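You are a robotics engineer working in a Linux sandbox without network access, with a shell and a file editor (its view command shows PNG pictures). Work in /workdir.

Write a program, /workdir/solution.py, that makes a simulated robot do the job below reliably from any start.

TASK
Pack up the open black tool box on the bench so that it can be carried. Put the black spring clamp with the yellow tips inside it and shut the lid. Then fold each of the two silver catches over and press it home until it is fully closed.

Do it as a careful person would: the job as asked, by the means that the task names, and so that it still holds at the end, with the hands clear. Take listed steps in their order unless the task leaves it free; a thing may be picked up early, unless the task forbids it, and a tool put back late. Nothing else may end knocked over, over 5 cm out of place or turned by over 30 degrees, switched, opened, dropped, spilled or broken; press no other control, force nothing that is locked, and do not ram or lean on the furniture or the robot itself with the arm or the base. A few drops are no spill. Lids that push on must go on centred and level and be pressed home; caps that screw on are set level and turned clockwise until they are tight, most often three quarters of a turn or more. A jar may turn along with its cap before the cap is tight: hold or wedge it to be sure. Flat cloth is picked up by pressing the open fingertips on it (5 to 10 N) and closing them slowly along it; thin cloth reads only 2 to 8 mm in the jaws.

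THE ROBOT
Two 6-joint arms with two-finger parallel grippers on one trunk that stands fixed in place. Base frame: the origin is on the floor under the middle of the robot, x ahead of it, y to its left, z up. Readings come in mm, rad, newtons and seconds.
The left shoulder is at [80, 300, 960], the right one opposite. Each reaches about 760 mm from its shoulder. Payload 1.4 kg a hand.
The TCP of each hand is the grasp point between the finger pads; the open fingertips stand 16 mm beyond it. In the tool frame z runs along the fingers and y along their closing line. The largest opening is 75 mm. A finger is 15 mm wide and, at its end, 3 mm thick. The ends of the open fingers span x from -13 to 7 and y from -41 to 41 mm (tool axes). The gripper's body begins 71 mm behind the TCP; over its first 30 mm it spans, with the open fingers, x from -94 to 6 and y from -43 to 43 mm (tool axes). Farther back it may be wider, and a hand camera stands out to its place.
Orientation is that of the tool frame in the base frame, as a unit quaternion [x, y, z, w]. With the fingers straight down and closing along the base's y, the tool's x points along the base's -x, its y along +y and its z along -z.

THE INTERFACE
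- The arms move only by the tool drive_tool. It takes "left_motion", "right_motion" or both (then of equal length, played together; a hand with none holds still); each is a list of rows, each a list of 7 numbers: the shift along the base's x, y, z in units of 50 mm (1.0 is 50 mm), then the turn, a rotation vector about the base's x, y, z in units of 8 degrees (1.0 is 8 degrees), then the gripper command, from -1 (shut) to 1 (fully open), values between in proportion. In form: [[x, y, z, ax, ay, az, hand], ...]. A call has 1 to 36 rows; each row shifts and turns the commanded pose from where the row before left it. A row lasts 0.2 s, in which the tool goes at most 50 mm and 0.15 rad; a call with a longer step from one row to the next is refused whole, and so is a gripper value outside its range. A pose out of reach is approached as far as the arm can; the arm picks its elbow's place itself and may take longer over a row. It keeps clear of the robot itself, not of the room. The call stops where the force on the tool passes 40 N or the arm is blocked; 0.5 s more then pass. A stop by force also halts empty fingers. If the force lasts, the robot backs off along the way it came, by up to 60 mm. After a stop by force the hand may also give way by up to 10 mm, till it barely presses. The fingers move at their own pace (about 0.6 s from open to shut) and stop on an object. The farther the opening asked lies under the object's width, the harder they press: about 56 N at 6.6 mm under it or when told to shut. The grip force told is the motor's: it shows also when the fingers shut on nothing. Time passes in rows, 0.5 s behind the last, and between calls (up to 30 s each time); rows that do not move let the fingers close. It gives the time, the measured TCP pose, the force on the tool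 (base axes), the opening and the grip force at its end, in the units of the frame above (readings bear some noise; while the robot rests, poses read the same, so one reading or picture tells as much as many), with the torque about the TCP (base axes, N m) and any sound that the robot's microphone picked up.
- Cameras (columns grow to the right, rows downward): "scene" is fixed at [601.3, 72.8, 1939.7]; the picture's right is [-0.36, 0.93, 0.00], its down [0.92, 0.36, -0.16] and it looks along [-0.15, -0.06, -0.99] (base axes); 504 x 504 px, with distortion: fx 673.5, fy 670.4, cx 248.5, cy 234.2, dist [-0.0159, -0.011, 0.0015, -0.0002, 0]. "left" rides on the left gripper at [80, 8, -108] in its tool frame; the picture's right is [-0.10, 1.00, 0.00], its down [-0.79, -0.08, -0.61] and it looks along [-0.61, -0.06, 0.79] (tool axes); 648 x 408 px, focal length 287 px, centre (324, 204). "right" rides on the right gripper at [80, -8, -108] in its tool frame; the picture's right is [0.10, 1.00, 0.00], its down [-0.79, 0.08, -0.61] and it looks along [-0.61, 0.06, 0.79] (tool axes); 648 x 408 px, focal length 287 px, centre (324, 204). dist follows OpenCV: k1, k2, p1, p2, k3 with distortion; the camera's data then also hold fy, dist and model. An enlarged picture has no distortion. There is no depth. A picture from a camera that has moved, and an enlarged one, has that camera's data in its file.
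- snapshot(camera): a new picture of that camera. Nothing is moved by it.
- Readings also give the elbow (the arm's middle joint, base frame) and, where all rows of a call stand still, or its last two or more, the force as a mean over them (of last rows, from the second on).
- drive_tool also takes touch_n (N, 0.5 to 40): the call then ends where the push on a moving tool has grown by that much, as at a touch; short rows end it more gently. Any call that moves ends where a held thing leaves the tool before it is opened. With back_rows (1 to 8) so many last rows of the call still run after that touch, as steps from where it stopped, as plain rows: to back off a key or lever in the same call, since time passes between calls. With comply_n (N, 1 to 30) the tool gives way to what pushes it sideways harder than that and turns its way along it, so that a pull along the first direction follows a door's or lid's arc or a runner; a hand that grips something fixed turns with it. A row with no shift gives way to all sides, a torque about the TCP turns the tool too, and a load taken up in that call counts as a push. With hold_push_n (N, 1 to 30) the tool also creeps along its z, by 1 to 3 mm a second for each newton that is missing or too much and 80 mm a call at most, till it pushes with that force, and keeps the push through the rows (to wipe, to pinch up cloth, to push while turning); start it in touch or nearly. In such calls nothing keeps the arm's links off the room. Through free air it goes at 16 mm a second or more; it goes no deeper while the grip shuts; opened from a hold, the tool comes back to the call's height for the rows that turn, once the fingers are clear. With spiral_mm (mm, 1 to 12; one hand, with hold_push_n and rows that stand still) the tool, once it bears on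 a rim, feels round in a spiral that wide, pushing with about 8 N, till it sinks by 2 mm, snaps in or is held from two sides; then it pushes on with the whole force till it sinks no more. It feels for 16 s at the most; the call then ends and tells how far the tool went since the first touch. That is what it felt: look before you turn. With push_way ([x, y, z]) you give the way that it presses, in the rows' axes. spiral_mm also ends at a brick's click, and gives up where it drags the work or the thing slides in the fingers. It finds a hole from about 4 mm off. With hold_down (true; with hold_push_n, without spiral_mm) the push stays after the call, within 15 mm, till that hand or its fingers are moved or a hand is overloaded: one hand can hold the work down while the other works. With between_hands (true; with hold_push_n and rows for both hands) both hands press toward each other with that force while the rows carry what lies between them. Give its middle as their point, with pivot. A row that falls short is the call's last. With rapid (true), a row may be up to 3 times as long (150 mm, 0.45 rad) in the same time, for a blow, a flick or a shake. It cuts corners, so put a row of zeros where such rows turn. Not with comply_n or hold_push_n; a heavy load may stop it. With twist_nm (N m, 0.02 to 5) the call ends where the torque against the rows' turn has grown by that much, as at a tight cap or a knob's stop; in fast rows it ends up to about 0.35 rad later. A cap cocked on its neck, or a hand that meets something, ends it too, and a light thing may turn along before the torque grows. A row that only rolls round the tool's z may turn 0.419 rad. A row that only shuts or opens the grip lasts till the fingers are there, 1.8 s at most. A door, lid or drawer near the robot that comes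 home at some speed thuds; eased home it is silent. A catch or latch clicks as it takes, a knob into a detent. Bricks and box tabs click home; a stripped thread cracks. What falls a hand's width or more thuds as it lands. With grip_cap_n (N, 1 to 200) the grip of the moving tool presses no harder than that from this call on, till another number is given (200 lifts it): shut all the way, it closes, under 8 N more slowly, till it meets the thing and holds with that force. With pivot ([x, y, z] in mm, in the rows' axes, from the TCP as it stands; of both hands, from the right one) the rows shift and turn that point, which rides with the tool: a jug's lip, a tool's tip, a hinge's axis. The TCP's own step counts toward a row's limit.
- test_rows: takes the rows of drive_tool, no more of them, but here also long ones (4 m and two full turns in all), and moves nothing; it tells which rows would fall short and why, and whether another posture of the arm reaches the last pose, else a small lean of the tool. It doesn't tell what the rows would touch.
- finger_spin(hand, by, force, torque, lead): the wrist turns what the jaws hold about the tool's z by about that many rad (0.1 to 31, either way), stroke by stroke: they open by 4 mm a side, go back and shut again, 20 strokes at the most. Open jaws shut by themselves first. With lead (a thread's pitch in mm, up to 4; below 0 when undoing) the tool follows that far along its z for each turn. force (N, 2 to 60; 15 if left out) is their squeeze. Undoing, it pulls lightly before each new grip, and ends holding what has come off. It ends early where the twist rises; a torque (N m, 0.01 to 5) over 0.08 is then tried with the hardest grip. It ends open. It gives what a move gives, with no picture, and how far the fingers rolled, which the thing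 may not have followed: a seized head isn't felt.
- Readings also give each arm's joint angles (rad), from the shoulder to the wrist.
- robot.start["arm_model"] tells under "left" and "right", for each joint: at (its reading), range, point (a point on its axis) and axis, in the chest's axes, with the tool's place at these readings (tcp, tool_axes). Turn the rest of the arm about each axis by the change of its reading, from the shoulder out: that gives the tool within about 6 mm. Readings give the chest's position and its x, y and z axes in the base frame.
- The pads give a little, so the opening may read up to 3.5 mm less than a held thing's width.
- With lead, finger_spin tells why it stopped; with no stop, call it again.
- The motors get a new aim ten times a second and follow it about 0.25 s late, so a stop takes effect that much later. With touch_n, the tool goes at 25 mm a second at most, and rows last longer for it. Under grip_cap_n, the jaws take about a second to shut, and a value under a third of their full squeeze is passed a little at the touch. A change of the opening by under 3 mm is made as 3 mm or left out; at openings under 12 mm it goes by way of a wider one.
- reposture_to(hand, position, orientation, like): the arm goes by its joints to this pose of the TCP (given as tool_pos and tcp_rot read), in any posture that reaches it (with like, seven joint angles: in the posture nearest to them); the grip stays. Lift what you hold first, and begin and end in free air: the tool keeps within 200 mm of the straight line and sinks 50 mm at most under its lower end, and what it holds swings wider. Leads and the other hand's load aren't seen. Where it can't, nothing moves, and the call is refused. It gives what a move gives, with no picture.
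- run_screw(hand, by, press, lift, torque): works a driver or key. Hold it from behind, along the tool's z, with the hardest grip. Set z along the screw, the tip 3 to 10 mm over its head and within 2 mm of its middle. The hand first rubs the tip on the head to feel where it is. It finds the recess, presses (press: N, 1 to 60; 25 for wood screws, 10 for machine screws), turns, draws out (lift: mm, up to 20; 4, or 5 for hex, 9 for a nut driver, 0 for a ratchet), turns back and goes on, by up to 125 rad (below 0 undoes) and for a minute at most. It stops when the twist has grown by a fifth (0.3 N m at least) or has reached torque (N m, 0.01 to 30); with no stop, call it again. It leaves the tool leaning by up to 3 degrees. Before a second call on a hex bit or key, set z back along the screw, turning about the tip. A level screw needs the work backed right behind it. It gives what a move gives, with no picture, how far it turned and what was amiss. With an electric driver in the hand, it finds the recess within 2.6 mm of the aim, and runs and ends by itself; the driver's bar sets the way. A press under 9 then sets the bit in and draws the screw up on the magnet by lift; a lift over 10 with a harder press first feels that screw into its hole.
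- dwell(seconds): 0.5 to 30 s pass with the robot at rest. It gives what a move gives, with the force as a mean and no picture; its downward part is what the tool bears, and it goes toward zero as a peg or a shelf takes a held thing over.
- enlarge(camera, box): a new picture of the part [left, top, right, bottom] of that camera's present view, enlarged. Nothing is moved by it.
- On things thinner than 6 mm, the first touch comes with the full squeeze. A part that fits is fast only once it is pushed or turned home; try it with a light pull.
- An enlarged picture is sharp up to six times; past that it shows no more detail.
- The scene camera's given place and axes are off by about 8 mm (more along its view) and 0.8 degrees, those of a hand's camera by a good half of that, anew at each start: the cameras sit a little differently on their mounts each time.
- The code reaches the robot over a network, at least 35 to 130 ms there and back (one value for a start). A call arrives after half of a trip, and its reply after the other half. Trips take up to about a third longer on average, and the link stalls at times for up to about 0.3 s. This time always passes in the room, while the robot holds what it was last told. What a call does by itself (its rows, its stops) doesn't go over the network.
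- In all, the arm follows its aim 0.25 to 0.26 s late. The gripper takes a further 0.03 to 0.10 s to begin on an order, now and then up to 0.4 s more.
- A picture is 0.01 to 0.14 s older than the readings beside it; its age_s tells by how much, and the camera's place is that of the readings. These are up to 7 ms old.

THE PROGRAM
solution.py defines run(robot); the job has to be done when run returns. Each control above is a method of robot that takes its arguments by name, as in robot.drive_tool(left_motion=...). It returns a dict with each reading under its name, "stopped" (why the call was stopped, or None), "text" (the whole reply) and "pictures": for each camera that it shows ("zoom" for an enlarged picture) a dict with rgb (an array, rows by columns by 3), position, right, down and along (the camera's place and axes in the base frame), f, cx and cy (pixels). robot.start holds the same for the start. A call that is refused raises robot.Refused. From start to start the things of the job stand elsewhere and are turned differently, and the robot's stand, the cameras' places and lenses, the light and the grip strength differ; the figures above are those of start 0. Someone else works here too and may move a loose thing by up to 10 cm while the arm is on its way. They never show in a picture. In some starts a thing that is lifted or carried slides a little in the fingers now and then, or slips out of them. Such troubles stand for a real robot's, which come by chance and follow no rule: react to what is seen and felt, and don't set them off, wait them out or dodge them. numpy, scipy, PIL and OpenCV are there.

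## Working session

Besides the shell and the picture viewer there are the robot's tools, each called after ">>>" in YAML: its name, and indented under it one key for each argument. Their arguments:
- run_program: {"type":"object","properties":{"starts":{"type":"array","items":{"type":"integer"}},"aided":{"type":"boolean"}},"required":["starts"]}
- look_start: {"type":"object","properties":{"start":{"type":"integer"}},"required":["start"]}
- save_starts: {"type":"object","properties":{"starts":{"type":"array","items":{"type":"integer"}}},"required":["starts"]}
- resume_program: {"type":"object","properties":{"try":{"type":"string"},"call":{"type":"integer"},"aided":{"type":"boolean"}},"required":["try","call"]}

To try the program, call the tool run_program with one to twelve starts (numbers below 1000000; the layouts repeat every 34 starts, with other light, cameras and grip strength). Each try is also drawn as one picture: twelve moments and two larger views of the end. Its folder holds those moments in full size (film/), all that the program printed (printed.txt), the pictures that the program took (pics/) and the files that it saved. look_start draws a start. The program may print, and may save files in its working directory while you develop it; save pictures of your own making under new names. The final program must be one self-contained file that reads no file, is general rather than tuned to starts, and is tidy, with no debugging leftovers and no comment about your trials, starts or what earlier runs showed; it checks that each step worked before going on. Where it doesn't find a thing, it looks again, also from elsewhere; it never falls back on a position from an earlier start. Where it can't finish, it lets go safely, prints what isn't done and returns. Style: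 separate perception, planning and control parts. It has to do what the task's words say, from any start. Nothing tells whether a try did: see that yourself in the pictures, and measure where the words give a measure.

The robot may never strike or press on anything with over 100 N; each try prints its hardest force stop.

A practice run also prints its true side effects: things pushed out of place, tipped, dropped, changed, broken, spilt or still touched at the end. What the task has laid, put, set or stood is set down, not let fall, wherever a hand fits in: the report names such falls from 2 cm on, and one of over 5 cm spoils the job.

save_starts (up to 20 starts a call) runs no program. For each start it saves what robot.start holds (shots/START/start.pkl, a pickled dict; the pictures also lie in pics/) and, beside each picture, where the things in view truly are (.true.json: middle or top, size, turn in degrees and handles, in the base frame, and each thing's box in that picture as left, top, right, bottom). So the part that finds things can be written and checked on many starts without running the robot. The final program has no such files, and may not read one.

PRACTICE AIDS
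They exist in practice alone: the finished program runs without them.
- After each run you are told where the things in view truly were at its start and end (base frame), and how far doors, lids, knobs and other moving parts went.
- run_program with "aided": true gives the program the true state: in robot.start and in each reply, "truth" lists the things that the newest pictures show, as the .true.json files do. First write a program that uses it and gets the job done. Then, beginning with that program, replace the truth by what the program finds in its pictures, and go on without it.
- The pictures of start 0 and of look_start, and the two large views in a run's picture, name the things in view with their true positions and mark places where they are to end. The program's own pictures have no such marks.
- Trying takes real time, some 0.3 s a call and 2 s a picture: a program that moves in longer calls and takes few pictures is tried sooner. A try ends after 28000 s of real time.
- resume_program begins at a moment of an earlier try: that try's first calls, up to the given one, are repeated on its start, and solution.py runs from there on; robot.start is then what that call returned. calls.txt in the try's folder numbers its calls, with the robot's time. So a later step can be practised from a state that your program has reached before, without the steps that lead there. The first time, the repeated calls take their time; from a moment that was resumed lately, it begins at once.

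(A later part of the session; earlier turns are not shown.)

>>> run_program:
  starts: [113,114,115,117,118,119,120,121,122,123,124,125]
  aided: true

```text
start 113: the program ran to its end; ended at 357 s after 189 calls; force stops 0; side effects: none; picture: runs/034_start113/film.png
truly, at the start (base frame, mm): spring clamp middle [626.0, 164.0, 872.0], turned -8.0 degrees; tool box middle [570.0, -35.0, 921.0], turned 180.0 degrees; tool box lid middle [570.0, -209.0, 1079.0], turned to 105.0 degrees (shut 0.0, open 105.0); tool box left catch middle [682.0, 105.0, 939.0], turned to 100.0 degrees (shut 0.0, open 100.0); tool box right catch middle [458.0, 105.0, 939.0], turned to 100.0 degrees (shut 0.0, open 100.0); a tuning peg middle [483.0, -365.0, 939.0], turned to -0.0 degrees (shut -180.0, open 180.0); low e tuning peg middle [483.0, -415.0, 939.0], turned to -180.0 degrees (shut -180.0, open 180.0); microfibre cloth middle [415.0, -507.0, 863.0], its own corners [[487.0, -587.0, 863.0], [494.0, -440.0, 866.0], [347.0, -430.0, 866.0], [340.0, -577.0, 864.0]], 100% lying open; b tuning peg middle [597.0, -365.0, 939.0], turned to -90.0 degrees (shut -180.0, open 180.0); top e tuning peg middle [597.0, -415.0, 939.0], turned to 0.0 degrees (shut -180.0, open 180.0); cork neck rest middle [540.0, -580.0, 893.0], turned 90.0 degrees; marker pen middle [730.0, 150.0, 869.0], turned 90.0 degrees
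truly, at the end (base frame, mm): tool box middle [593.0, -32.0, 921.0], turned -179.0 degrees; tool box lid middle [593.0, -29.0, 1026.0], turned to -0.0 degrees (shut 0.0, open 105.0); tool box left catch middle [703.0, 83.0, 986.0], turned to 0.0 degrees (shut 0.0, open 100.0); tool box right catch middle [479.0, 78.0, 986.0], turned to 0.0 degrees (shut 0.0, open 100.0); d tuning peg middle [483.0, -315.0, 939.0], turned to 90.0 degrees (shut -180.0, open 180.0); a tuning peg middle [483.0, -365.0, 939.0], turned to -0.0 degrees (shut -180.0, open 180.0); low e tuning peg middle [483.0, -415.0, 939.0], turned to -180.0 degrees (shut -180.0, open 180.0); marker pen middle [730.0, 150.0, 869.0], turned 90.0 degrees; g tuning peg middle [597.0, -315.0, 939.0], turned to 0.0 degrees (shut -180.0, open 180.0); b tuning peg middle [597.0, -365.0, 939.0], turned to -90.0 degrees (shut -180.0, open 180.0); top e tuning peg middle [597.0, -415.0, 939.0], turned to 0.0 degrees (shut -180.0, open 180.0)
truly, parts that move: tool box lid turns from 0 (shut) to 105 (open) degrees: 105 at the start, -0 to 105 on the way, -0 at the end; tool box left catch turns from 0 (shut) to 100 (open) degrees: 100 at the start, -0 to 100 on the way, 0 at the end; tool box right catch turns from 0 (shut) to 100 (open) degrees: 100 at the start, -0 to 100 on the way, 0 at the end; a tuning peg turns from -180 (shut) to 180 (open) degrees: -0 at the start, -0 to -0 on the way, -0 at the end; low e tuning peg turns from -180 (shut) to 180 (open) degrees: -180 at the start, -180 to -180 on the way, -180 at the end; b tuning peg turns from -180 (shut) to 180 (open) degrees: -90 at the start, -90 to -90 on the way, -90 at the end; top e tuning peg turns from -180 (shut) to 180 (open) degrees: 0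 at the start, 0 to 0 on the way, 0 at the end; g tuning peg turns from -180 (shut) to 180 (open) degrees: 0 at the start, 0 to 0 on the way, 0 at the end

start 114: the program ran to its end; ended at 218 s after 106 calls; force stops 0; side effects: none; picture: runs/034_start114/film.png
truly, at the start (base frame, mm): spring clamp middle [497.0, 183.0, 872.0], turned 137.0 degrees; tool box middle [520.0, -35.0, 921.0], turned 180.0 degrees; tool box lid middle [520.0, -209.0, 1079.0], turned to 105.0 degrees (shut 0.0, open 105.0); tool box left catch middle [632.0, 105.0, 939.0], turned to 100.0 degrees (shut 0.0, open 100.0); tool box right catch middle [408.0, 105.0, 939.0], turned to 100.0 degrees (shut 0.0, open 100.0); low e tuning peg middle [433.0, -415.0, 939.0], turned to -180.0 degrees (shut -180.0, open 180.0); microfibre cloth middle [365.0, -507.0, 863.0], its own corners [[437.0, -587.0, 863.0], [444.0, -440.0, 866.0], [297.0, -430.0, 866.0], [290.0, -577.0, 864.0]], 100% lying open; top e tuning peg middle [547.0, -415.0, 939.0], turned to 0.0 degrees (shut -180.0, open 180.0); marker pen middle [680.0, 150.0, 869.0], turned 90.0 degrees; cork neck rest middle [490.0, -580.0, 893.0], turned 90.0 degrees; label printer plug middle [650.0, -180.0, 872.0], turned 90.0 degrees
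truly, at the end (base frame, mm): tool box middle [526.0, -34.0, 921.0], turned 180.0 degrees; tool box lid middle [526.0, -31.0, 1026.0], turned to -0.0 degrees (shut 0.0, open 105.0); tool box left catch middle [639.0, 78.0, 986.0], turned to 0.0 degrees (shut 0.0, open 100.0); tool box right catch middle [415.0, 79.0, 986.0], turned to 0.0 degrees (shut 0.0, open 100.0); d tuning peg middle [433.0, -315.0, 939.0], turned to 90.0 degrees (shut -180.0, open 180.0); a tuning peg middle [433.0, -365.0, 939.0], turned to -0.0 degrees (shut -180.0, open 180.0); low e tuning peg middle [433.0, -415.0, 939.0], turned to -180.0 degrees (shut -180.0, open 180.0); g tuning peg middle [547.0, -315.0, 939.0], turned to 0.0 degrees (shut -180.0, open 180.0); marker pen middle [680.0, 150.0, 869.0], turned 90.0 degrees; b tuning peg middle [547.0, -365.0, 939.0], turned to -90.0 degrees (shut -180.0, open 180.0)
truly, parts that move: tool box lid turns from 0 (shut) to 105 (open) degrees: 105 at the start, -0 to 105 on the way, -0 at the end; tool box left catch turns from 0 (shut) to 100 (open) degrees: 100 at the start, -0 to 100 on the way, 0 at the end; tool box right catch turns from 0 (shut) to 100 (open) degrees: 100 at the start, -0 to 100 on the way, 0 at the end; low e tuning peg turns from -180 (shut) to 180 (open) degrees: -180 at the start, -180 to -180 on the way, -180 at the end; top e tuning peg turns from -180 (shut) to 180 (open) degrees: 0 at the start, 0 to 0 on the way, 0 at the end; a tuning peg turns from -180 (shut) to 180 (open) degrees: -0 at the start, -0 to -0 on the way, -0 at the end; d tuning peg turns from -180 (shut) to 180 (open) degrees: 90 at the start, 90 to 90 on the way, 90 at the end; g tuning peg turns from -180 (shut) to 180 (open) degrees: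 0 at the start, 0 to 0 on the way, 0 at the end

start 115: the program ran to its end; ended at 243 s after 112 calls; force stops 0; side effects: none; picture: runs/034_start115/film.png
truly, at the start (base frame, mm): spring clamp middle [611.0, 239.0, 872.0], turned -64.0 degrees; tool box middle [620.0, 15.0, 921.0], turned 180.0 degrees; tool box lid middle [620.0, -159.0, 1079.0], turned to 105.0 degrees (shut 0.0, open 105.0); tool box left catch middle [732.0, 155.0, 939.0], turned to 100.0 degrees (shut 0.0, open 100.0); tool box right catch middle [508.0, 155.0, 939.0], turned to 100.0 degrees (shut 0.0, open 100.0); a tuning peg middle [533.0, -315.0, 939.0], turned to -0.0 degrees (shut -180.0, open 180.0); microfibre cloth middle [465.0, -457.0, 863.0], its own corners [[537.0, -537.0, 863.0], [544.0, -390.0, 866.0], [397.0, -380.0, 866.0], [390.0, -527.0, 864.0]], 100% lying open; b tuning peg middle [647.0, -315.0, 939.0], turned to -90.0 degrees (shut -180.0, open 180.0); top e tuning peg middle [647.0, -365.0, 939.0], turned to 0.0 degrees (shut -180.0, open 180.0); cork neck rest middle [590.0, -530.0, 893.0], turned 90.0 degrees; label printer plug middle [750.0, -130.0, 872.0], turned 90.0 degrees; marker pen middle [780.0, 200.0, 869.0], turned 90.0 degrees
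truly, at the end (base frame, mm): tool box middle [633.0, 18.0, 922.0], turned 180.0 degrees; tool box lid middle [633.0, 21.0, 1026.0], turned to -0.0 degrees (shut 0.0, open 105.0); tool box left catch middle [745.0, 130.0, 986.0], turned to 0.0 degrees (shut 0.0, open 100.0); tool box right catch middle [521.0, 131.0, 986.0], turned to 0.0 degrees (shut 0.0, open 100.0); d tuning peg middle [533.0, -265.0, 939.0], turned to 90.0 degrees (shut -180.0, open 180.0); a tuning peg middle [533.0, -315.0, 939.0], turned to -0.0 degrees (shut -180.0, open 180.0); marker pen middle [780.0, 200.0, 869.0], turned 90.0 degrees; low e tuning peg middle [533.0, -365.0, 939.0], turned to -180.0 degrees (shut -180.0, open 180.0); g tuning peg middle [647.0, -265.0, 939.0], turned to 0.0 degrees (shut -180.0, open 180.0); b tuning peg middle [647.0, -315.0, 939.0], turned to -90.0 degrees (shut -180.0, open 180.0)
truly, parts that move: tool box lid turns from 0 (shut) to 105 (open) degrees: 105 at the start, -0 to 105 on the way, -0 at the end; tool box left catch turns from 0 (shut) to 100 (open) degrees: 100 at the start, -0 to 100 on the way, 0 at the end; tool box right catch turns from 0 (shut) to 100 (open) degrees: 100 at the start, -0 to 100 on the way, 0 at the end; a tuning peg turns from -180 (shut) to 180 (open) degrees: -0 at the start, -0 to -0 on the way, -0 at the end; b tuning peg turns from -180 (shut) to 180 (open) degrees: -90 at the start, -90 to -90 on the way, -90 at the end; top e tuning peg turns from -180 (shut) to 180 (open) degrees: 0 at the start, 0 to 0 on the way, 0 at the end; guitar low e string slides from 0 (shut) to 3 (open) mm: -0 at the start, -0 to -0 on the way, -0 at the end; guitar a string slides from 0 (shut) to 3 (open) mm: -0 at the start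, -0 to -0 on the way, -0 at the end

start 117: the program ran to its end; ended at 219 s after 107 calls; force stops 0; side effects: none; picture: runs/034_start117/film.png
truly, at the start (base frame, mm): spring clamp middle [523.0, 221.0, 872.0], turned 165.0 degrees; tool box middle [520.0, 15.0, 921.0], turned 180.0 degrees; tool box lid middle [520.0, -159.0, 1079.0], turned to 105.0 degrees (shut 0.0, open 105.0); tool box left catch middle [632.0, 155.0, 939.0], turned to 100.0 degrees (shut 0.0, open 100.0); tool box right catch middle [408.0, 155.0, 939.0], turned to 100.0 degrees (shut 0.0, open 100.0); a tuning peg middle [433.0, -315.0, 939.0], turned to -0.0 degrees (shut -180.0, open 180.0); d tuning peg middle [433.0, -265.0, 939.0], turned to 90.0 degrees (shut -180.0, open 180.0); low e tuning peg middle [433.0, -365.0, 939.0], turned to -180.0 degrees (shut -180.0, open 180.0); microfibre cloth middle [365.0, -457.0, 863.0], its own corners [[437.0, -537.0, 863.0], [444.0, -390.0, 866.0], [297.0, -380.0, 866.0], [290.0, -527.0, 864.0]], 100% lying open; b tuning peg middle [547.0, -315.0, 939.0], turned to -90.0 degrees (shut -180.0, open 180.0); g tuning peg middle [547.0, -265.0, 939.0], turned to 0.0 degrees (shut -180.0, open 180.0); top e tuning peg middle [547.0, -365.0, 939.0], turned to 0.0 degrees (shut -180.0, open 180.0); cork neck rest middle [490.0, -530.0, 893.0], turned 90.0 degrees; marker pen middle [680.0, 200.0, 869.0], turned 90.0 degrees
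truly, at the end (base frame, mm): tool box middle [523.0, 17.0, 922.0], turned -180.0 degrees; tool box lid middle [523.0, 20.0, 1026.0], turned to -0.0 degrees (shut 0.0, open 105.0); tool box left catch middle [634.0, 129.0, 986.0], turned to 0.0 degrees (shut 0.0, open 100.0); tool box right catch middle [410.0, 129.0, 986.0], turned to 0.0 degrees (shut 0.0, open 100.0); d tuning peg middle [433.0, -265.0, 939.0], turned to 90.0 degrees (shut -180.0, open 180.0); a tuning peg middle [433.0, -315.0, 939.0], turned to -0.0 degrees (shut -180.0, open 180.0); low e tuning peg middle [433.0, -365.0, 939.0], turned to -180.0 degrees (shut -180.0, open 180.0); g tuning peg middle [547.0, -265.0, 939.0], turned to 0.0 degrees (shut -180.0, open 180.0); marker pen middle [680.0, 200.0, 869.0], turned 90.0 degrees; b tuning peg middle [547.0, -315.0, 939.0], turned to -90.0 degrees (shut -180.0, open 180.0); microfibre cloth middle [365.0, -457.0, 863.0], its own corners [[437.0, -537.0, 863.0], [444.0, -390.0, 866.0], [297.0, -380.0, 866.0], [290.0, -527.0, 864.0]], 100% lying open; top e tuning peg middle [547.0, -365.0, 939.0], turned to 0.0 degrees (shut -180.0, open 180.0)
truly, parts that move: tool box lid turns from 0 (shut) to 105 (open) degrees: 105 at the start, -0 to 105 on the way, -0 at the end; tool box left catch turns from 0 (shut) to 100 (open) degrees: 100 at the start, -0 to 100 on the way, 0 at the end; tool box right catch turns from 0 (shut) to 100 (open) degrees: 100 at the start, -0 to 100 on the way, 0 at the end; a tuning peg turns from -180 (shut) to 180 (open) degrees: -0 at the start, -0 to -0 on the way, -0 at the end; d tuning peg turns from -180 (shut) to 180 (open) degrees: 90 at the start, 90 to 90 on the way, 90 at the end; low e tuning peg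 turns from -180 (shut) to 180 (open) degrees: -180 at the start, -180 to -180 on the way, -180 at the end; b tuning peg turns from -180 (shut) to 180 (open) degrees: -90 at the start, -90 to -90 on the way, -90 at the end; g tuning peg turns from -180 (shut) to 180 (open) degrees: 0 at the start, 0 to 0 on the way, 0 at the end

start 118: the program ran to its end; ended at 236 s after 106 calls; force stops 0; side effects: none; picture: runs/034_start118/film.png
truly, at the start (base frame, mm): spring clamp middle [597.0, 141.0, 872.0], turned -160.0 degrees; tool box middle [570.0, -35.0, 921.0], turned 180.0 degrees; tool box lid middle [570.0, -209.0, 1079.0], turned to 105.0 degrees (shut 0.0, open 105.0); tool box left catch middle [682.0, 105.0, 939.0], turned to 100.0 degrees (shut 0.0, open 100.0); tool box right catch middle [458.0, 105.0, 939.0], turned to 100.0 degrees (shut 0.0, open 100.0); a tuning peg middle [483.0, -365.0, 939.0], turned to -0.0 degrees (shut -180.0, open 180.0); low e tuning peg middle [483.0, -415.0, 939.0], turned to -180.0 degrees (shut -180.0, open 180.0); microfibre cloth middle [415.0, -507.0, 863.0], its own corners [[487.0, -587.0, 863.0], [494.0, -440.0, 866.0], [347.0, -430.0, 866.0], [340.0, -577.0, 864.0]], 100% lying open; b tuning peg middle [597.0, -365.0, 939.0], turned to -90.0 degrees (shut -180.0, open 180.0); top e tuning peg middle [597.0, -415.0, 939.0], turned to 0.0 degrees (shut -180.0, open 180.0); plectrum middle [379.0, -639.0, 861.0], turned -130.0 degrees; cork neck rest middle [540.0, -580.0, 893.0], turned 90.0 degrees; marker pen middle [730.0, 150.0, 869.0], turned 90.0 degrees; plectrum middle [411.0, -678.0, 861.0], turned 160.0 degrees
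truly, at the end (base frame, mm): tool box middle [575.0, -32.0, 922.0], turned -180.0 degrees; tool box lid middle [575.0, -29.0, 1026.0], turned to -0.0 degrees (shut 0.0, open 105.0); tool box left catch middle [687.0, 81.0, 986.0], turned to 0.0 degrees (shut 0.0, open 100.0); tool box right catch middle [463.0, 80.0, 986.0], turned to 0.0 degrees (shut 0.0, open 100.0); d tuning peg middle [483.0, -315.0, 939.0], turned to 90.0 degrees (shut -180.0, open 180.0); a tuning peg middle [483.0, -365.0, 939.0], turned to -0.0 degrees (shut -180.0, open 180.0); low e tuning peg middle [483.0, -415.0, 939.0], turned to -180.0 degrees (shut -180.0, open 180.0); g tuning peg middle [597.0, -315.0, 939.0], turned to 0.0 degrees (shut -180.0, open 180.0); marker pen middle [730.0, 150.0, 869.0], turned 90.0 degrees; b tuning peg middle [597.0, -365.0, 939.0], turned to -90.0 degrees (shut -180.0, open 180.0); top e tuning peg middle [597.0, -415.0, 939.0], turned to 0.0 degrees (shut -180.0, open 180.0); microfibre cloth middle [415.0, -507.0, 863.0], its own corners [[487.0, -587.0, 863.0], [494.0, -440.0, 866.0], [347.0, -430.0, 866.0], [340.0, -577.0, 864.0]], 100% lying open
truly, parts that move: tool box lid turns from 0 (shut) to 105 (open) degrees: 105 at the start, -0 to 105 on the way, -0 at the end; tool box left catch turns from 0 (shut) to 100 (open) degrees: 100 at the start, -0 to 100 on the way, 0 at the end; tool box right catch turns from 0 (shut) to 100 (open) degrees: 100 at the start, -0 to 100 on the way, 0 at the end; a tuning peg turns from -180 (shut) to 180 (open) degrees: -0 at the start, -0 to -0 on the way, -0 at the end; low e tuning peg turns from -180 (shut) to 180 (open) degrees: -180 at the start, -180 to -180 on the way, -180 at the end; b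 tuning peg turns from -180 (shut) to 180 (open) degrees: -90 at the start, -90 to -90 on the way, -90 at the end; top e tuning peg turns from -180 (shut) to 180 (open) degrees: 0 at the start, 0 to 0 on the way, 0 at the end; d tuning peg turns from -180 (shut) to 180 (open) degrees: 90 at the start, 90 to 90 on the way, 90 at the end

start 119: the program ran to its end; ended at 245 s after 109 calls; force stops 0; side effects: none; picture: runs/034_start119/film.png
truly, at the start (base frame, mm): spring clamp middle [521.0, 219.0, 872.0], turned 30.0 degrees; tool box middle [570.0, 15.0, 921.0], turned 180.0 degrees; tool box lid middle [570.0, -159.0, 1079.0], turned to 105.0 degrees (shut 0.0, open 105.0); tool box left catch middle [682.0, 155.0, 939.0], turned to 100.0 degrees (shut 0.0, open 100.0); tool box right catch middle [458.0, 155.0, 939.0], turned to 100.0 degrees (shut 0.0, open 100.0); a tuning peg middle [483.0, -315.0, 939.0], turned to -0.0 degrees (shut -180.0, open 180.0); d tuning peg middle [483.0, -265.0, 939.0], turned to 90.0 degrees (shut -180.0, open 180.0); microfibre cloth middle [415.0, -457.0, 863.0], its own corners [[487.0, -537.0, 863.0], [494.0, -390.0, 866.0], [347.0, -380.0, 866.0], [340.0, -527.0, 864.0]], 100% lying open; low e tuning peg middle [483.0, -365.0, 939.0], turned to -180.0 degrees (shut -180.0, open 180.0); b tuning peg middle [597.0, -315.0, 939.0], turned to -90.0 degrees (shut -180.0, open 180.0); g tuning peg middle [597.0, -265.0, 939.0], turned to 0.0 degrees (shut -180.0, open 180.0); top e tuning peg middle [597.0, -365.0, 939.0], turned to 0.0 degrees (shut -180.0, open 180.0); cork neck rest middle [540.0, -530.0, 893.0], turned 90.0 degrees; marker pen middle [730.0, 200.0, 869.0], turned 90.0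 degrees
truly, at the end (base frame, mm): tool box middle [580.0, 19.0, 921.0], turned 180.0 degrees; tool box lid middle [580.0, 23.0, 1026.0], turned to -0.0 degrees (shut 0.0, open 105.0); tool box left catch middle [692.0, 131.0, 986.0], turned to 0.0 degrees (shut 0.0, open 100.0); tool box right catch middle [468.0, 132.0, 986.0], turned to 0.0 degrees (shut 0.0, open 100.0); d tuning peg middle [483.0, -265.0, 939.0], turned to 90.0 degrees (shut -180.0, open 180.0); a tuning peg middle [483.0, -315.0, 939.0], turned to -0.0 degrees (shut -180.0, open 180.0); low e tuning peg middle [483.0, -365.0, 939.0], turned to -180.0 degrees (shut -180.0, open 180.0); g tuning peg middle [597.0, -265.0, 939.0], turned to 0.0 degrees (shut -180.0, open 180.0); b tuning peg middle [597.0, -315.0, 939.0], turned to -90.0 degrees (shut -180.0, open 180.0); top e tuning peg middle [597.0, -365.0, 939.0], turned to 0.0 degrees (shut -180.0, open 180.0); marker pen middle [730.0, 200.0, 869.0], turned 90.0 degrees; microfibre cloth middle [415.0, -457.0, 863.0], its own corners [[487.0, -537.0, 863.0], [494.0, -390.0, 866.0], [347.0, -380.0, 866.0], [340.0, -527.0, 864.0]], 100% lying open
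truly, parts that move: tool box lid turns from 0 (shut) to 105 (open) degrees: 105 at the start, -0 to 105 on the way, -0 at the end; tool box left catch turns from 0 (shut) to 100 (open) degrees: 100 at the start, -0 to 100 on the way, 0 at the end; tool box right catch turns from 0 (shut) to 100 (open) degrees: 100 at the start, -0 to 100 on the way, 0 at the end; a tuning peg turns from -180 (shut) to 180 (open) degrees: -0 at the start, -0 to -0 on the way, -0 at the end; d tuning peg turns from -180 (shut) to 180 (open) degrees: 90 at the start, 90 to 90 on the way, 90 at the end; low e tuning peg turns from -180 (shut) to 180 (open) degrees: -180 at the start, -180 to -180 on the way, -180 at the end; b tuning peg turns from -180 (shut) to 180 (open) degrees: -90 at the start, -90 to -90 on the way, -90 at the end; g tuning peg turns from -180 (shut) to 180 (open) degrees: 0 at the start, 0 to 0 on the way, 0 at the end

start 120: the program ran to its end; ended at 225 s after 108 calls; force stops 0; side effects: none; picture: runs/034_start120/film.png
truly, at the start (base frame, mm): spring clamp middle [641.0, 174.0, 872.0], turned 8.0 degrees; tool box middle [620.0, -35.0, 921.0], turned 180.0 degrees; tool box lid middle [620.0, -209.0, 1079.0], turned to 105.0 degrees (shut 0.0, open 105.0); tool box left catch middle [732.0, 105.0, 939.0], turned to 100.0 degrees (shut 0.0, open 100.0); tool box right catch middle [508.0, 105.0, 939.0], turned to 100.0 degrees (shut 0.0, open 100.0); a tuning peg middle [533.0, -365.0, 939.0], turned to -0.0 degrees (shut -180.0, open 180.0); low e tuning peg middle [533.0, -415.0, 939.0], turned to -180.0 degrees (shut -180.0, open 180.0); microfibre cloth middle [465.0, -507.0, 863.0], its own corners [[537.0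, -587.0, 863.0], [544.0, -440.0, 866.0], [397.0, -430.0, 866.0], [390.0, -577.0, 864.0]], 100% lying open; b tuning peg middle [647.0, -365.0, 939.0], turned to -90.0 degrees (shut -180.0, open 180.0); top e tuning peg middle [647.0, -415.0, 939.0], turned to 0.0 degrees (shut -180.0, open 180.0); cork neck rest middle [590.0, -580.0, 893.0], turned 90.0 degrees; marker pen middle [780.0, 150.0, 869.0], turned 90.0 degrees
truly, at the end (base frame, mm): tool box middle [632.0, -33.0, 921.0], turned -180.0 degrees; tool box lid middle [632.0, -30.0, 1026.0], turned to -0.0 degrees (shut 0.0, open 105.0); tool box left catch middle [743.0, 80.0, 986.0], turned to 0.0 degrees (shut 0.0, open 100.0); tool box right catch middle [519.0, 79.0, 986.0], turned to 0.0 degrees (shut 0.0, open 100.0); d tuning peg middle [533.0, -315.0, 939.0], turned to 90.0 degrees (shut -180.0, open 180.0); a tuning peg middle [533.0, -365.0, 939.0], turned to -0.0 degrees (shut -180.0, open 180.0); low e tuning peg middle [533.0, -415.0, 939.0], turned to -180.0 degrees (shut -180.0, open 180.0); marker pen middle [780.0, 150.0, 869.0], turned 90.0 degrees; g tuning peg middle [647.0, -315.0, 939.0], turned to 0.0 degrees (shut -180.0, open 180.0); b tuning peg middle [647.0, -365.0, 939.0], turned to -90.0 degrees (shut -180.0, open 180.0)
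truly, parts that move: tool box lid turns from 0 (shut) to 105 (open) degrees: 105 at the start, -0 to 105 on the way, -0 at the end; tool box left catch turns from 0 (shut) to 100 (open) degrees: 100 at the start, -0 to 100 on the way, 0 at the end; tool box right catch turns from 0 (shut) to 100 (open) degrees: 100 at the start, -0 to 100 on the way, 0 at the end; a tuning peg turns from -180 (shut) to 180 (open) degrees: -0 at the start, -0 to -0 on the way, -0 at the end; low e tuning peg turns from -180 (shut) to 180 (open) degrees: -180 at the start, -180 to -180 on the way, -180 at the end; b tuning peg turns from -180 (shut) to 180 (open) degrees: -90 at the start, -90 to -90 on the way, -90 at the end; top e tuning peg turns from -180 (shut) to 180 (open) degrees: 0 at the start, 0 to 0 on the way, 0 at the end; d tuning peg turns from -180 (shut) to 180 (open) degrees: 90 at the start, 90 to 90 on the way, 90 at the end

start 121: the program ran to its end; ended at 213 s after 103 calls; force stops 0; side effects: none; picture: runs/034_start121/film.png
truly, at the start (base frame, mm): spring clamp middle [674.0, 254.0, 873.0], turned -176.0 degrees; tool box middle [620.0, 15.0, 921.0], turned 180.0 degrees; tool box lid middle [620.0, -159.0, 1079.0], turned to 105.0 degrees (shut 0.0, open 105.0); tool box left catch middle [732.0, 155.0, 939.0], turned to 100.0 degrees (shut 0.0, open 100.0); tool box right catch middle [508.0, 155.0, 939.0], turned to 100.0 degrees (shut 0.0, open 100.0); low e tuning peg middle [533.0, -365.0, 939.0], turned to -180.0 degrees (shut -180.0, open 180.0); microfibre cloth middle [465.0, -457.0, 863.0], its own corners [[537.0, -537.0, 863.0], [544.0, -390.0, 866.0], [397.0, -380.0, 866.0], [390.0, -527.0, 864.0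]], 100% lying open; b tuning peg middle [647.0, -315.0, 939.0], turned to -90.0 degrees (shut -180.0, open 180.0); cork neck rest middle [590.0, -530.0, 893.0], turned 90.0 degrees; marker pen middle [780.0, 200.0, 869.0], turned 90.0 degrees
truly, at the end (base frame, mm): tool box middle [626.0, 19.0, 922.0], turned -180.0 degrees; tool box lid middle [626.0, 23.0, 1026.0], turned to -0.0 degrees (shut 0.0, open 105.0); tool box left catch middle [737.0, 133.0, 986.0], turned to 0.0 degrees (shut 0.0, open 100.0); tool box right catch middle [513.0, 132.0, 986.0], turned to 0.0 degrees (shut 0.0, open 100.0); d tuning peg middle [533.0, -265.0, 939.0], turned to 90.0 degrees (shut -180.0, open 180.0); a tuning peg middle [533.0, -315.0, 939.0], turned to -0.0 degrees (shut -180.0, open 180.0); marker pen middle [780.0, 200.0, 869.0], turned 90.0 degrees; low e tuning peg middle [533.0, -365.0, 939.0], turned to -180.0 degrees (shut -180.0, open 180.0); g tuning peg middle [647.0, -265.0, 939.0], turned to 0.0 degrees (shut -180.0, open 180.0); b tuning peg middle [647.0, -315.0, 939.0], turned to -90.0 degrees (shut -180.0, open 180.0)
truly, parts that move: tool box lid turns from 0 (shut) to 105 (open) degrees: 105 at the start, -0 to 105 on the way, -0 at the end; tool box left catch turns from 0 (shut) to 100 (open) degrees: 100 at the start, -0 to 100 on the way, 0 at the end; tool box right catch turns from 0 (shut) to 100 (open) degrees: 100 at the start, 0 to 100 on the way, 0 at the end; low e tuning peg turns from -180 (shut) to 180 (open) degrees: -180 at the start, -180 to -180 on the way, -180 at the end; b tuning peg turns from -180 (shut) to 180 (open) degrees: -90 at the start, -90 to -90 on the way, -90 at the end; a tuning peg turns from -180 (shut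) to 180 (open) degrees: -0 at the start, -0 to -0 on the way, -0 at the end; d tuning peg turns from -180 (shut) to 180 (open) degrees: 90 at the start, 90 to 90 on the way, 90 at the end; g tuning peg turns from -180 (shut) to 180 (open) degrees: 0 at the start, 0 to 0 on the way, 0 at the end

start 122: the program ran to its end; ended at 268 s after 119 calls; force stops 0; side effects: none; picture: runs/034_start122/film.png
truly, at the start (base frame, mm): spring clamp middle [609.0, 168.0, 872.0], turned -74.0 degrees; tool box middle [620.0, -35.0, 921.0], turned 180.0 degrees; tool box lid middle [620.0, -209.0, 1079.0], turned to 105.0 degrees (shut 0.0, open 105.0); tool box left catch middle [732.0, 105.0, 939.0], turned to 100.0 degrees (shut 0.0, open 100.0); tool box right catch middle [508.0, 105.0, 939.0], turned to 100.0 degrees (shut 0.0, open 100.0); a tuning peg middle [533.0, -365.0, 939.0], turned to -0.0 degrees (shut -180.0, open 180.0); low e tuning peg middle [533.0, -415.0, 939.0], turned to -180.0 degrees (shut -180.0, open 180.0); microfibre cloth middle [465.0, -507.0, 863.0], its own corners [[537.0, -587.0, 863.0], [544.0, -440.0, 866.0], [397.0, -430.0, 866.0], [390.0, -577.0, 864.0]], 100% lying open; b tuning peg middle [647.0, -365.0, 939.0], turned to -90.0 degrees (shut -180.0, open 180.0); top e tuning peg middle [647.0, -415.0, 939.0], turned to 0.0 degrees (shut -180.0, open 180.0); cork neck rest middle [590.0, -580.0, 893.0], turned 90.0 degrees; marker pen middle [780.0, 150.0, 869.0], turned 90.0 degrees
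truly, at the end (base frame, mm): tool box middle [632.0, -34.0, 922.0], turned -179.0 degrees; tool box lid middle [632.0, -31.0, 1026.0], turned to -0.0 degrees (shut 0.0, open 105.0); tool box left catch middle [742.0, 81.0, 986.0], turned to 0.0 degrees (shut 0.0, open 100.0); tool box right catch middle [518.0, 76.0, 986.0], turned to 0.0 degrees (shut 0.0, open 100.0); d tuning peg middle [533.0, -315.0, 939.0], turned to 90.0 degrees (shut -180.0, open 180.0); a tuning peg middle [533.0, -365.0, 939.0], turned to -0.0 degrees (shut -180.0, open 180.0); low e tuning peg middle [533.0, -415.0, 939.0], turned to -180.0 degrees (shut -180.0, open 180.0); marker pen middle [780.0, 150.0, 869.0], turned 90.0 degrees; g tuning peg middle [647.0, -315.0, 939.0], turned to 0.0 degrees (shut -180.0, open 180.0); b tuning peg middle [647.0, -365.0, 939.0], turned to -90.0 degrees (shut -180.0, open 180.0)
truly, parts that move: tool box lid turns from 0 (shut) to 105 (open) degrees: 105 at the start, -0 to 105 on the way, -0 at the end; tool box left catch turns from 0 (shut) to 100 (open) degrees: 100 at the start, -0 to 100 on the way, 0 at the end; tool box right catch turns from 0 (shut) to 100 (open) degrees: 100 at the start, -0 to 100 on the way, 0 at the end; a tuning peg turns from -180 (shut) to 180 (open) degrees: -0 at the start, -0 to -0 on the way, -0 at the end; low e tuning peg turns from -180 (shut) to 180 (open) degrees: -180 at the start, -180 to -180 on the way, -180 at the end; b tuning peg turns from -180 (shut) to 180 (open) degrees: -90 at the start, -90 to -90 on the way, -90 at the end; top e tuning peg turns from -180 (shut) to 180 (open) degrees: 0 at the start, 0 to 0 on the way, 0 at the end; d tuning peg turns from -180 (shut) to 180 (open)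 degrees: 90 at the start, 90 to 90 on the way, 90 at the end

start 123: the program ran to its end; ended at 278 s after 117 calls; force stops 0; side effects: none; picture: runs/034_start123/film.png
truly, at the start (base frame, mm): spring clamp middle [650.0, 173.0, 872.0], turned 85.0 degrees; tool box middle [570.0, -35.0, 921.0], turned 180.0 degrees; tool box lid middle [570.0, -209.0, 1079.0], turned to 105.0 degrees (shut 0.0, open 105.0); tool box left catch middle [682.0, 105.0, 939.0], turned to 100.0 degrees (shut 0.0, open 100.0); tool box right catch middle [458.0, 105.0, 939.0], turned to 100.0 degrees (shut 0.0, open 100.0); low e tuning peg middle [483.0, -415.0, 939.0], turned to -180.0 degrees (shut -180.0, open 180.0); microfibre cloth middle [415.0, -507.0, 863.0], its own corners [[487.0, -587.0, 863.0], [494.0, -440.0, 866.0], [347.0, -430.0, 866.0], [340.0, -577.0, 864.0]], 100% lying open; top e tuning peg middle [597.0, -415.0, 939.0], turned to 0.0 degrees (shut -180.0, open 180.0); plectrum middle [379.0, -639.0, 861.0], turned -130.0 degrees; cork neck rest middle [540.0, -580.0, 893.0], turned 90.0 degrees; marker pen middle [730.0, 150.0, 869.0], turned 90.0 degrees; plectrum middle [411.0, -678.0, 861.0], turned 160.0 degrees; label printer plug middle [700.0, -180.0, 872.0], turned 90.0 degrees
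truly, at the end (base frame, mm): tool box middle [571.0, -34.0, 921.0], turned -180.0 degrees; tool box lid middle [571.0, -30.0, 1026.0], turned to -0.0 degrees (shut 0.0, open 105.0); tool box left catch middle [683.0, 79.0, 986.0], turned to 0.0 degrees (shut 0.0, open 100.0); tool box right catch middle [459.0, 79.0, 986.0], turned to 0.0 degrees (shut 0.0, open 100.0); d tuning peg middle [483.0, -315.0, 939.0], turned to 90.0 degrees (shut -180.0, open 180.0); a tuning peg middle [483.0, -365.0, 939.0], turned to -0.0 degrees (shut -180.0, open 180.0); low e tuning peg middle [483.0, -415.0, 939.0], turned to -180.0 degrees (shut -180.0, open 180.0); g tuning peg middle [597.0, -315.0, 939.0], turned to 0.0 degrees (shut -180.0, open 180.0); b tuning peg middle [597.0, -365.0, 939.0], turned to -90.0 degrees (shut -180.0, open 180.0); marker pen middle [737.0, 147.0, 869.0], turned 84.0 degrees; top e tuning peg middle [597.0, -415.0, 939.0], turned to 0.0 degrees (shut -180.0, open 180.0); microfibre cloth middle [415.0, -507.0, 863.0], its own corners [[487.0, -587.0, 863.0], [494.0, -440.0, 866.0], [347.0, -430.0, 866.0], [340.0, -577.0, 864.0]], 100% lying open
truly, parts that move: tool box lid turns from 0 (shut) to 105 (open) degrees: 105 at the start, -0 to 105 on the way, -0 at the end; tool box left catch turns from 0 (shut) to 100 (open) degrees: 100 at the start, -0 to 100 on the way, 0 at the end; tool box right catch turns from 0 (shut) to 100 (open) degrees: 100 at the start, -0 to 100 on the way, 0 at the end; low e tuning peg turns from -180 (shut) to 180 (open) degrees: -180 at the start, -180 to -180 on the way, -180 at the end; top e tuning peg turns from -180 (shut) to 180 (open) degrees: 0 at the start, 0 to 0 on the way, 0 at the end; d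 tuning peg turns from -180 (shut) to 180 (open) degrees: 90 at the start, 90 to 90 on the way, 90 at the end; a tuning peg turns from -180 (shut) to 180 (open) degrees: -0 at the start, -0 to -0 on the way, -0 at the end; g tuning peg turns from -180 (shut) to 180 (open) degrees: 0 at the start, 0 to 0 on the way, 0 at the end

start 124: the program ran to its end; ended at 255 s after 111 calls; force stops 0; side effects: none; picture: runs/034_start124/film.png
truly, at the start (base frame, mm): spring clamp middle [474.0, 155.0, 872.0], turned 15.0 degrees; tool box middle [520.0, -35.0, 921.0], turned 180.0 degrees; tool box lid middle [520.0, -209.0, 1079.0], turned to 105.0 degrees (shut 0.0, open 105.0); tool box left catch middle [632.0, 105.0, 939.0], turned to 100.0 degrees (shut 0.0, open 100.0); tool box right catch middle [408.0, 105.0, 939.0], turned to 100.0 degrees (shut 0.0, open 100.0); a tuning peg middle [433.0, -365.0, 939.0], turned to -0.0 degrees (shut -180.0, open 180.0); low e tuning peg middle [433.0, -415.0, 939.0], turned to -180.0 degrees (shut -180.0, open 180.0); microfibre cloth middle [365.0, -507.0, 863.0], its own corners [[437.0, -587.0, 863.0], [444.0, -440.0, 866.0], [297.0, -430.0, 866.0], [290.0, -577.0, 864.0]], 100% lying open; b tuning peg middle [547.0, -365.0, 939.0], turned to -90.0 degrees (shut -180.0, open 180.0); top e tuning peg middle [547.0, -415.0, 939.0], turned to 0.0 degrees (shut -180.0, open 180.0); marker pen middle [680.0, 150.0, 869.0], turned 90.0 degrees; cork neck rest middle [490.0, -580.0, 893.0], turned 90.0 degrees
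truly, at the end (base frame, mm): tool box middle [524.0, -34.0, 921.0], turned -180.0 degrees; tool box lid middle [524.0, -31.0, 1026.0], turned to -0.0 degrees (shut 0.0, open 105.0); tool box left catch middle [636.0, 78.0, 986.0], turned to 0.0 degrees (shut 0.0, open 100.0); tool box right catch middle [412.0, 78.0, 986.0], turned to 0.0 degrees (shut 0.0, open 100.0); d tuning peg middle [433.0, -315.0, 939.0], turned to 90.0 degrees (shut -180.0, open 180.0); a tuning peg middle [433.0, -365.0, 939.0], turned to -0.0 degrees (shut -180.0, open 180.0); low e tuning peg middle [433.0, -415.0, 939.0], turned to -180.0 degrees (shut -180.0, open 180.0); marker pen middle [680.0, 150.0, 869.0], turned 90.0 degrees; g tuning peg middle [547.0, -315.0, 939.0], turned to 0.0 degrees (shut -180.0, open 180.0); b tuning peg middle [547.0, -365.0, 939.0], turned to -90.0 degrees (shut -180.0, open 180.0)
truly, parts that move: tool box lid turns from 0 (shut) to 105 (open) degrees: 105 at the start, -0 to 105 on the way, -0 at the end; tool box left catch turns from 0 (shut) to 100 (open) degrees: 100 at the start, -0 to 100 on the way, 0 at the end; tool box right catch turns from 0 (shut) to 100 (open) degrees: 100 at the start, -0 to 100 on the way, 0 at the end; a tuning peg turns from -180 (shut) to 180 (open) degrees: -0 at the start, -0 to -0 on the way, -0 at the end; low e tuning peg turns from -180 (shut) to 180 (open) degrees: -180 at the start, -180 to -180 on the way, -180 at the end; b tuning peg turns from -180 (shut) to 180 (open) degrees: -90 at the start, -90 to -90 on the way, -90 at the end; top e tuning peg turns from -180 (shut) to 180 (open) degrees: 0 at the start, 0 to 0 on the way, 0 at the end; d tuning peg turns from -180 (shut) to 180 (open)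 degrees: 90 at the start, 90 to 90 on the way, 90 at the end

start 125: the program ran to its end; ended at 228 s after 108 calls; force stops 0; side effects: none; picture: runs/034_start125/film.png
truly, at the start (base frame, mm): spring clamp middle [579.0, 223.0, 872.0], turned -155.0 degrees; tool box middle [520.0, 15.0, 921.0], turned 180.0 degrees; tool box lid middle [520.0, -159.0, 1079.0], turned to 105.0 degrees (shut 0.0, open 105.0); tool box left catch middle [632.0, 155.0, 939.0], turned to 100.0 degrees (shut 0.0, open 100.0); tool box right catch middle [408.0, 155.0, 939.0], turned to 100.0 degrees (shut 0.0, open 100.0); microfibre cloth middle [365.0, -457.0, 863.0], its own corners [[437.0, -537.0, 863.0], [444.0, -390.0, 866.0], [297.0, -380.0, 866.0], [290.0, -527.0, 864.0]], 100% lying open; b tuning peg middle [547.0, -315.0, 939.0], turned to -90.0 degrees (shut -180.0, open 180.0); top e tuning peg middle [547.0, -365.0, 939.0], turned to 0.0 degrees (shut -180.0, open 180.0); cork neck rest middle [490.0, -530.0, 893.0], turned 90.0 degrees; marker pen middle [680.0, 200.0, 869.0], turned 90.0 degrees
truly, at the end (base frame, mm): tool box middle [523.0, 17.0, 921.0], turned 180.0 degrees; tool box lid middle [523.0, 20.0, 1026.0], turned to -0.0 degrees (shut 0.0, open 105.0); tool box left catch middle [635.0, 129.0, 986.0], turned to 0.0 degrees (shut 0.0, open 100.0); tool box right catch middle [411.0, 129.0, 986.0], turned to 0.0 degrees (shut 0.0, open 100.0); d tuning peg middle [433.0, -265.0, 939.0], turned to 90.0 degrees (shut -180.0, open 180.0); a tuning peg middle [433.0, -315.0, 939.0], turned to -0.0 degrees (shut -180.0, open 180.0); low e tuning peg middle [433.0, -365.0, 939.0], turned to -180.0 degrees (shut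 -180.0, open 180.0); g tuning peg middle [547.0, -265.0, 939.0], turned to 0.0 degrees (shut -180.0, open 180.0); marker pen middle [680.0, 200.0, 869.0], turned 90.0 degrees; b tuning peg middle [547.0, -315.0, 939.0], turned to -90.0 degrees (shut -180.0, open 180.0); microfibre cloth middle [365.0, -457.0, 863.0], its own corners [[437.0, -537.0, 863.0], [444.0, -390.0, 866.0], [297.0, -380.0, 866.0], [290.0, -527.0, 864.0]], 100% lying open; top e tuning peg middle [547.0, -365.0, 939.0], turned to 0.0 degrees (shut -180.0, open 180.0)
truly, parts that move: tool box lid turns from 0 (shut) to 105 (open) degrees: 105 at the start, -0 to 105 on the way, -0 at the end; tool box left catch turns from 0 (shut) to 100 (open) degrees: 100 at the start, -0 to 100 on the way, 0 at the end; tool box right catch turns from 0 (shut) to 100 (open) degrees: 100 at the start, 0 to 100 on the way, 0 at the end; b tuning peg turns from -180 (shut) to 180 (open) degrees: -90 at the start, -90 to -90 on the way, -90 at the end; top e tuning peg turns from -180 (shut) to 180 (open) degrees: 0 at the start, 0 to 0 on the way, 0 at the end; guitar low e string slides from 0 (shut) to 3 (open) mm: -0 at the start, -0 to -0 on the way, -0 at the end; guitar a string slides from 0 (shut) to 3 (open) mm: -0 at the start, -0 to -0 on the way, -0 at the end; guitar d string slides from 0 (shut) to 3 (open) mm: -0 at the start, -0 to -0 on the way, -0 at the end
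```

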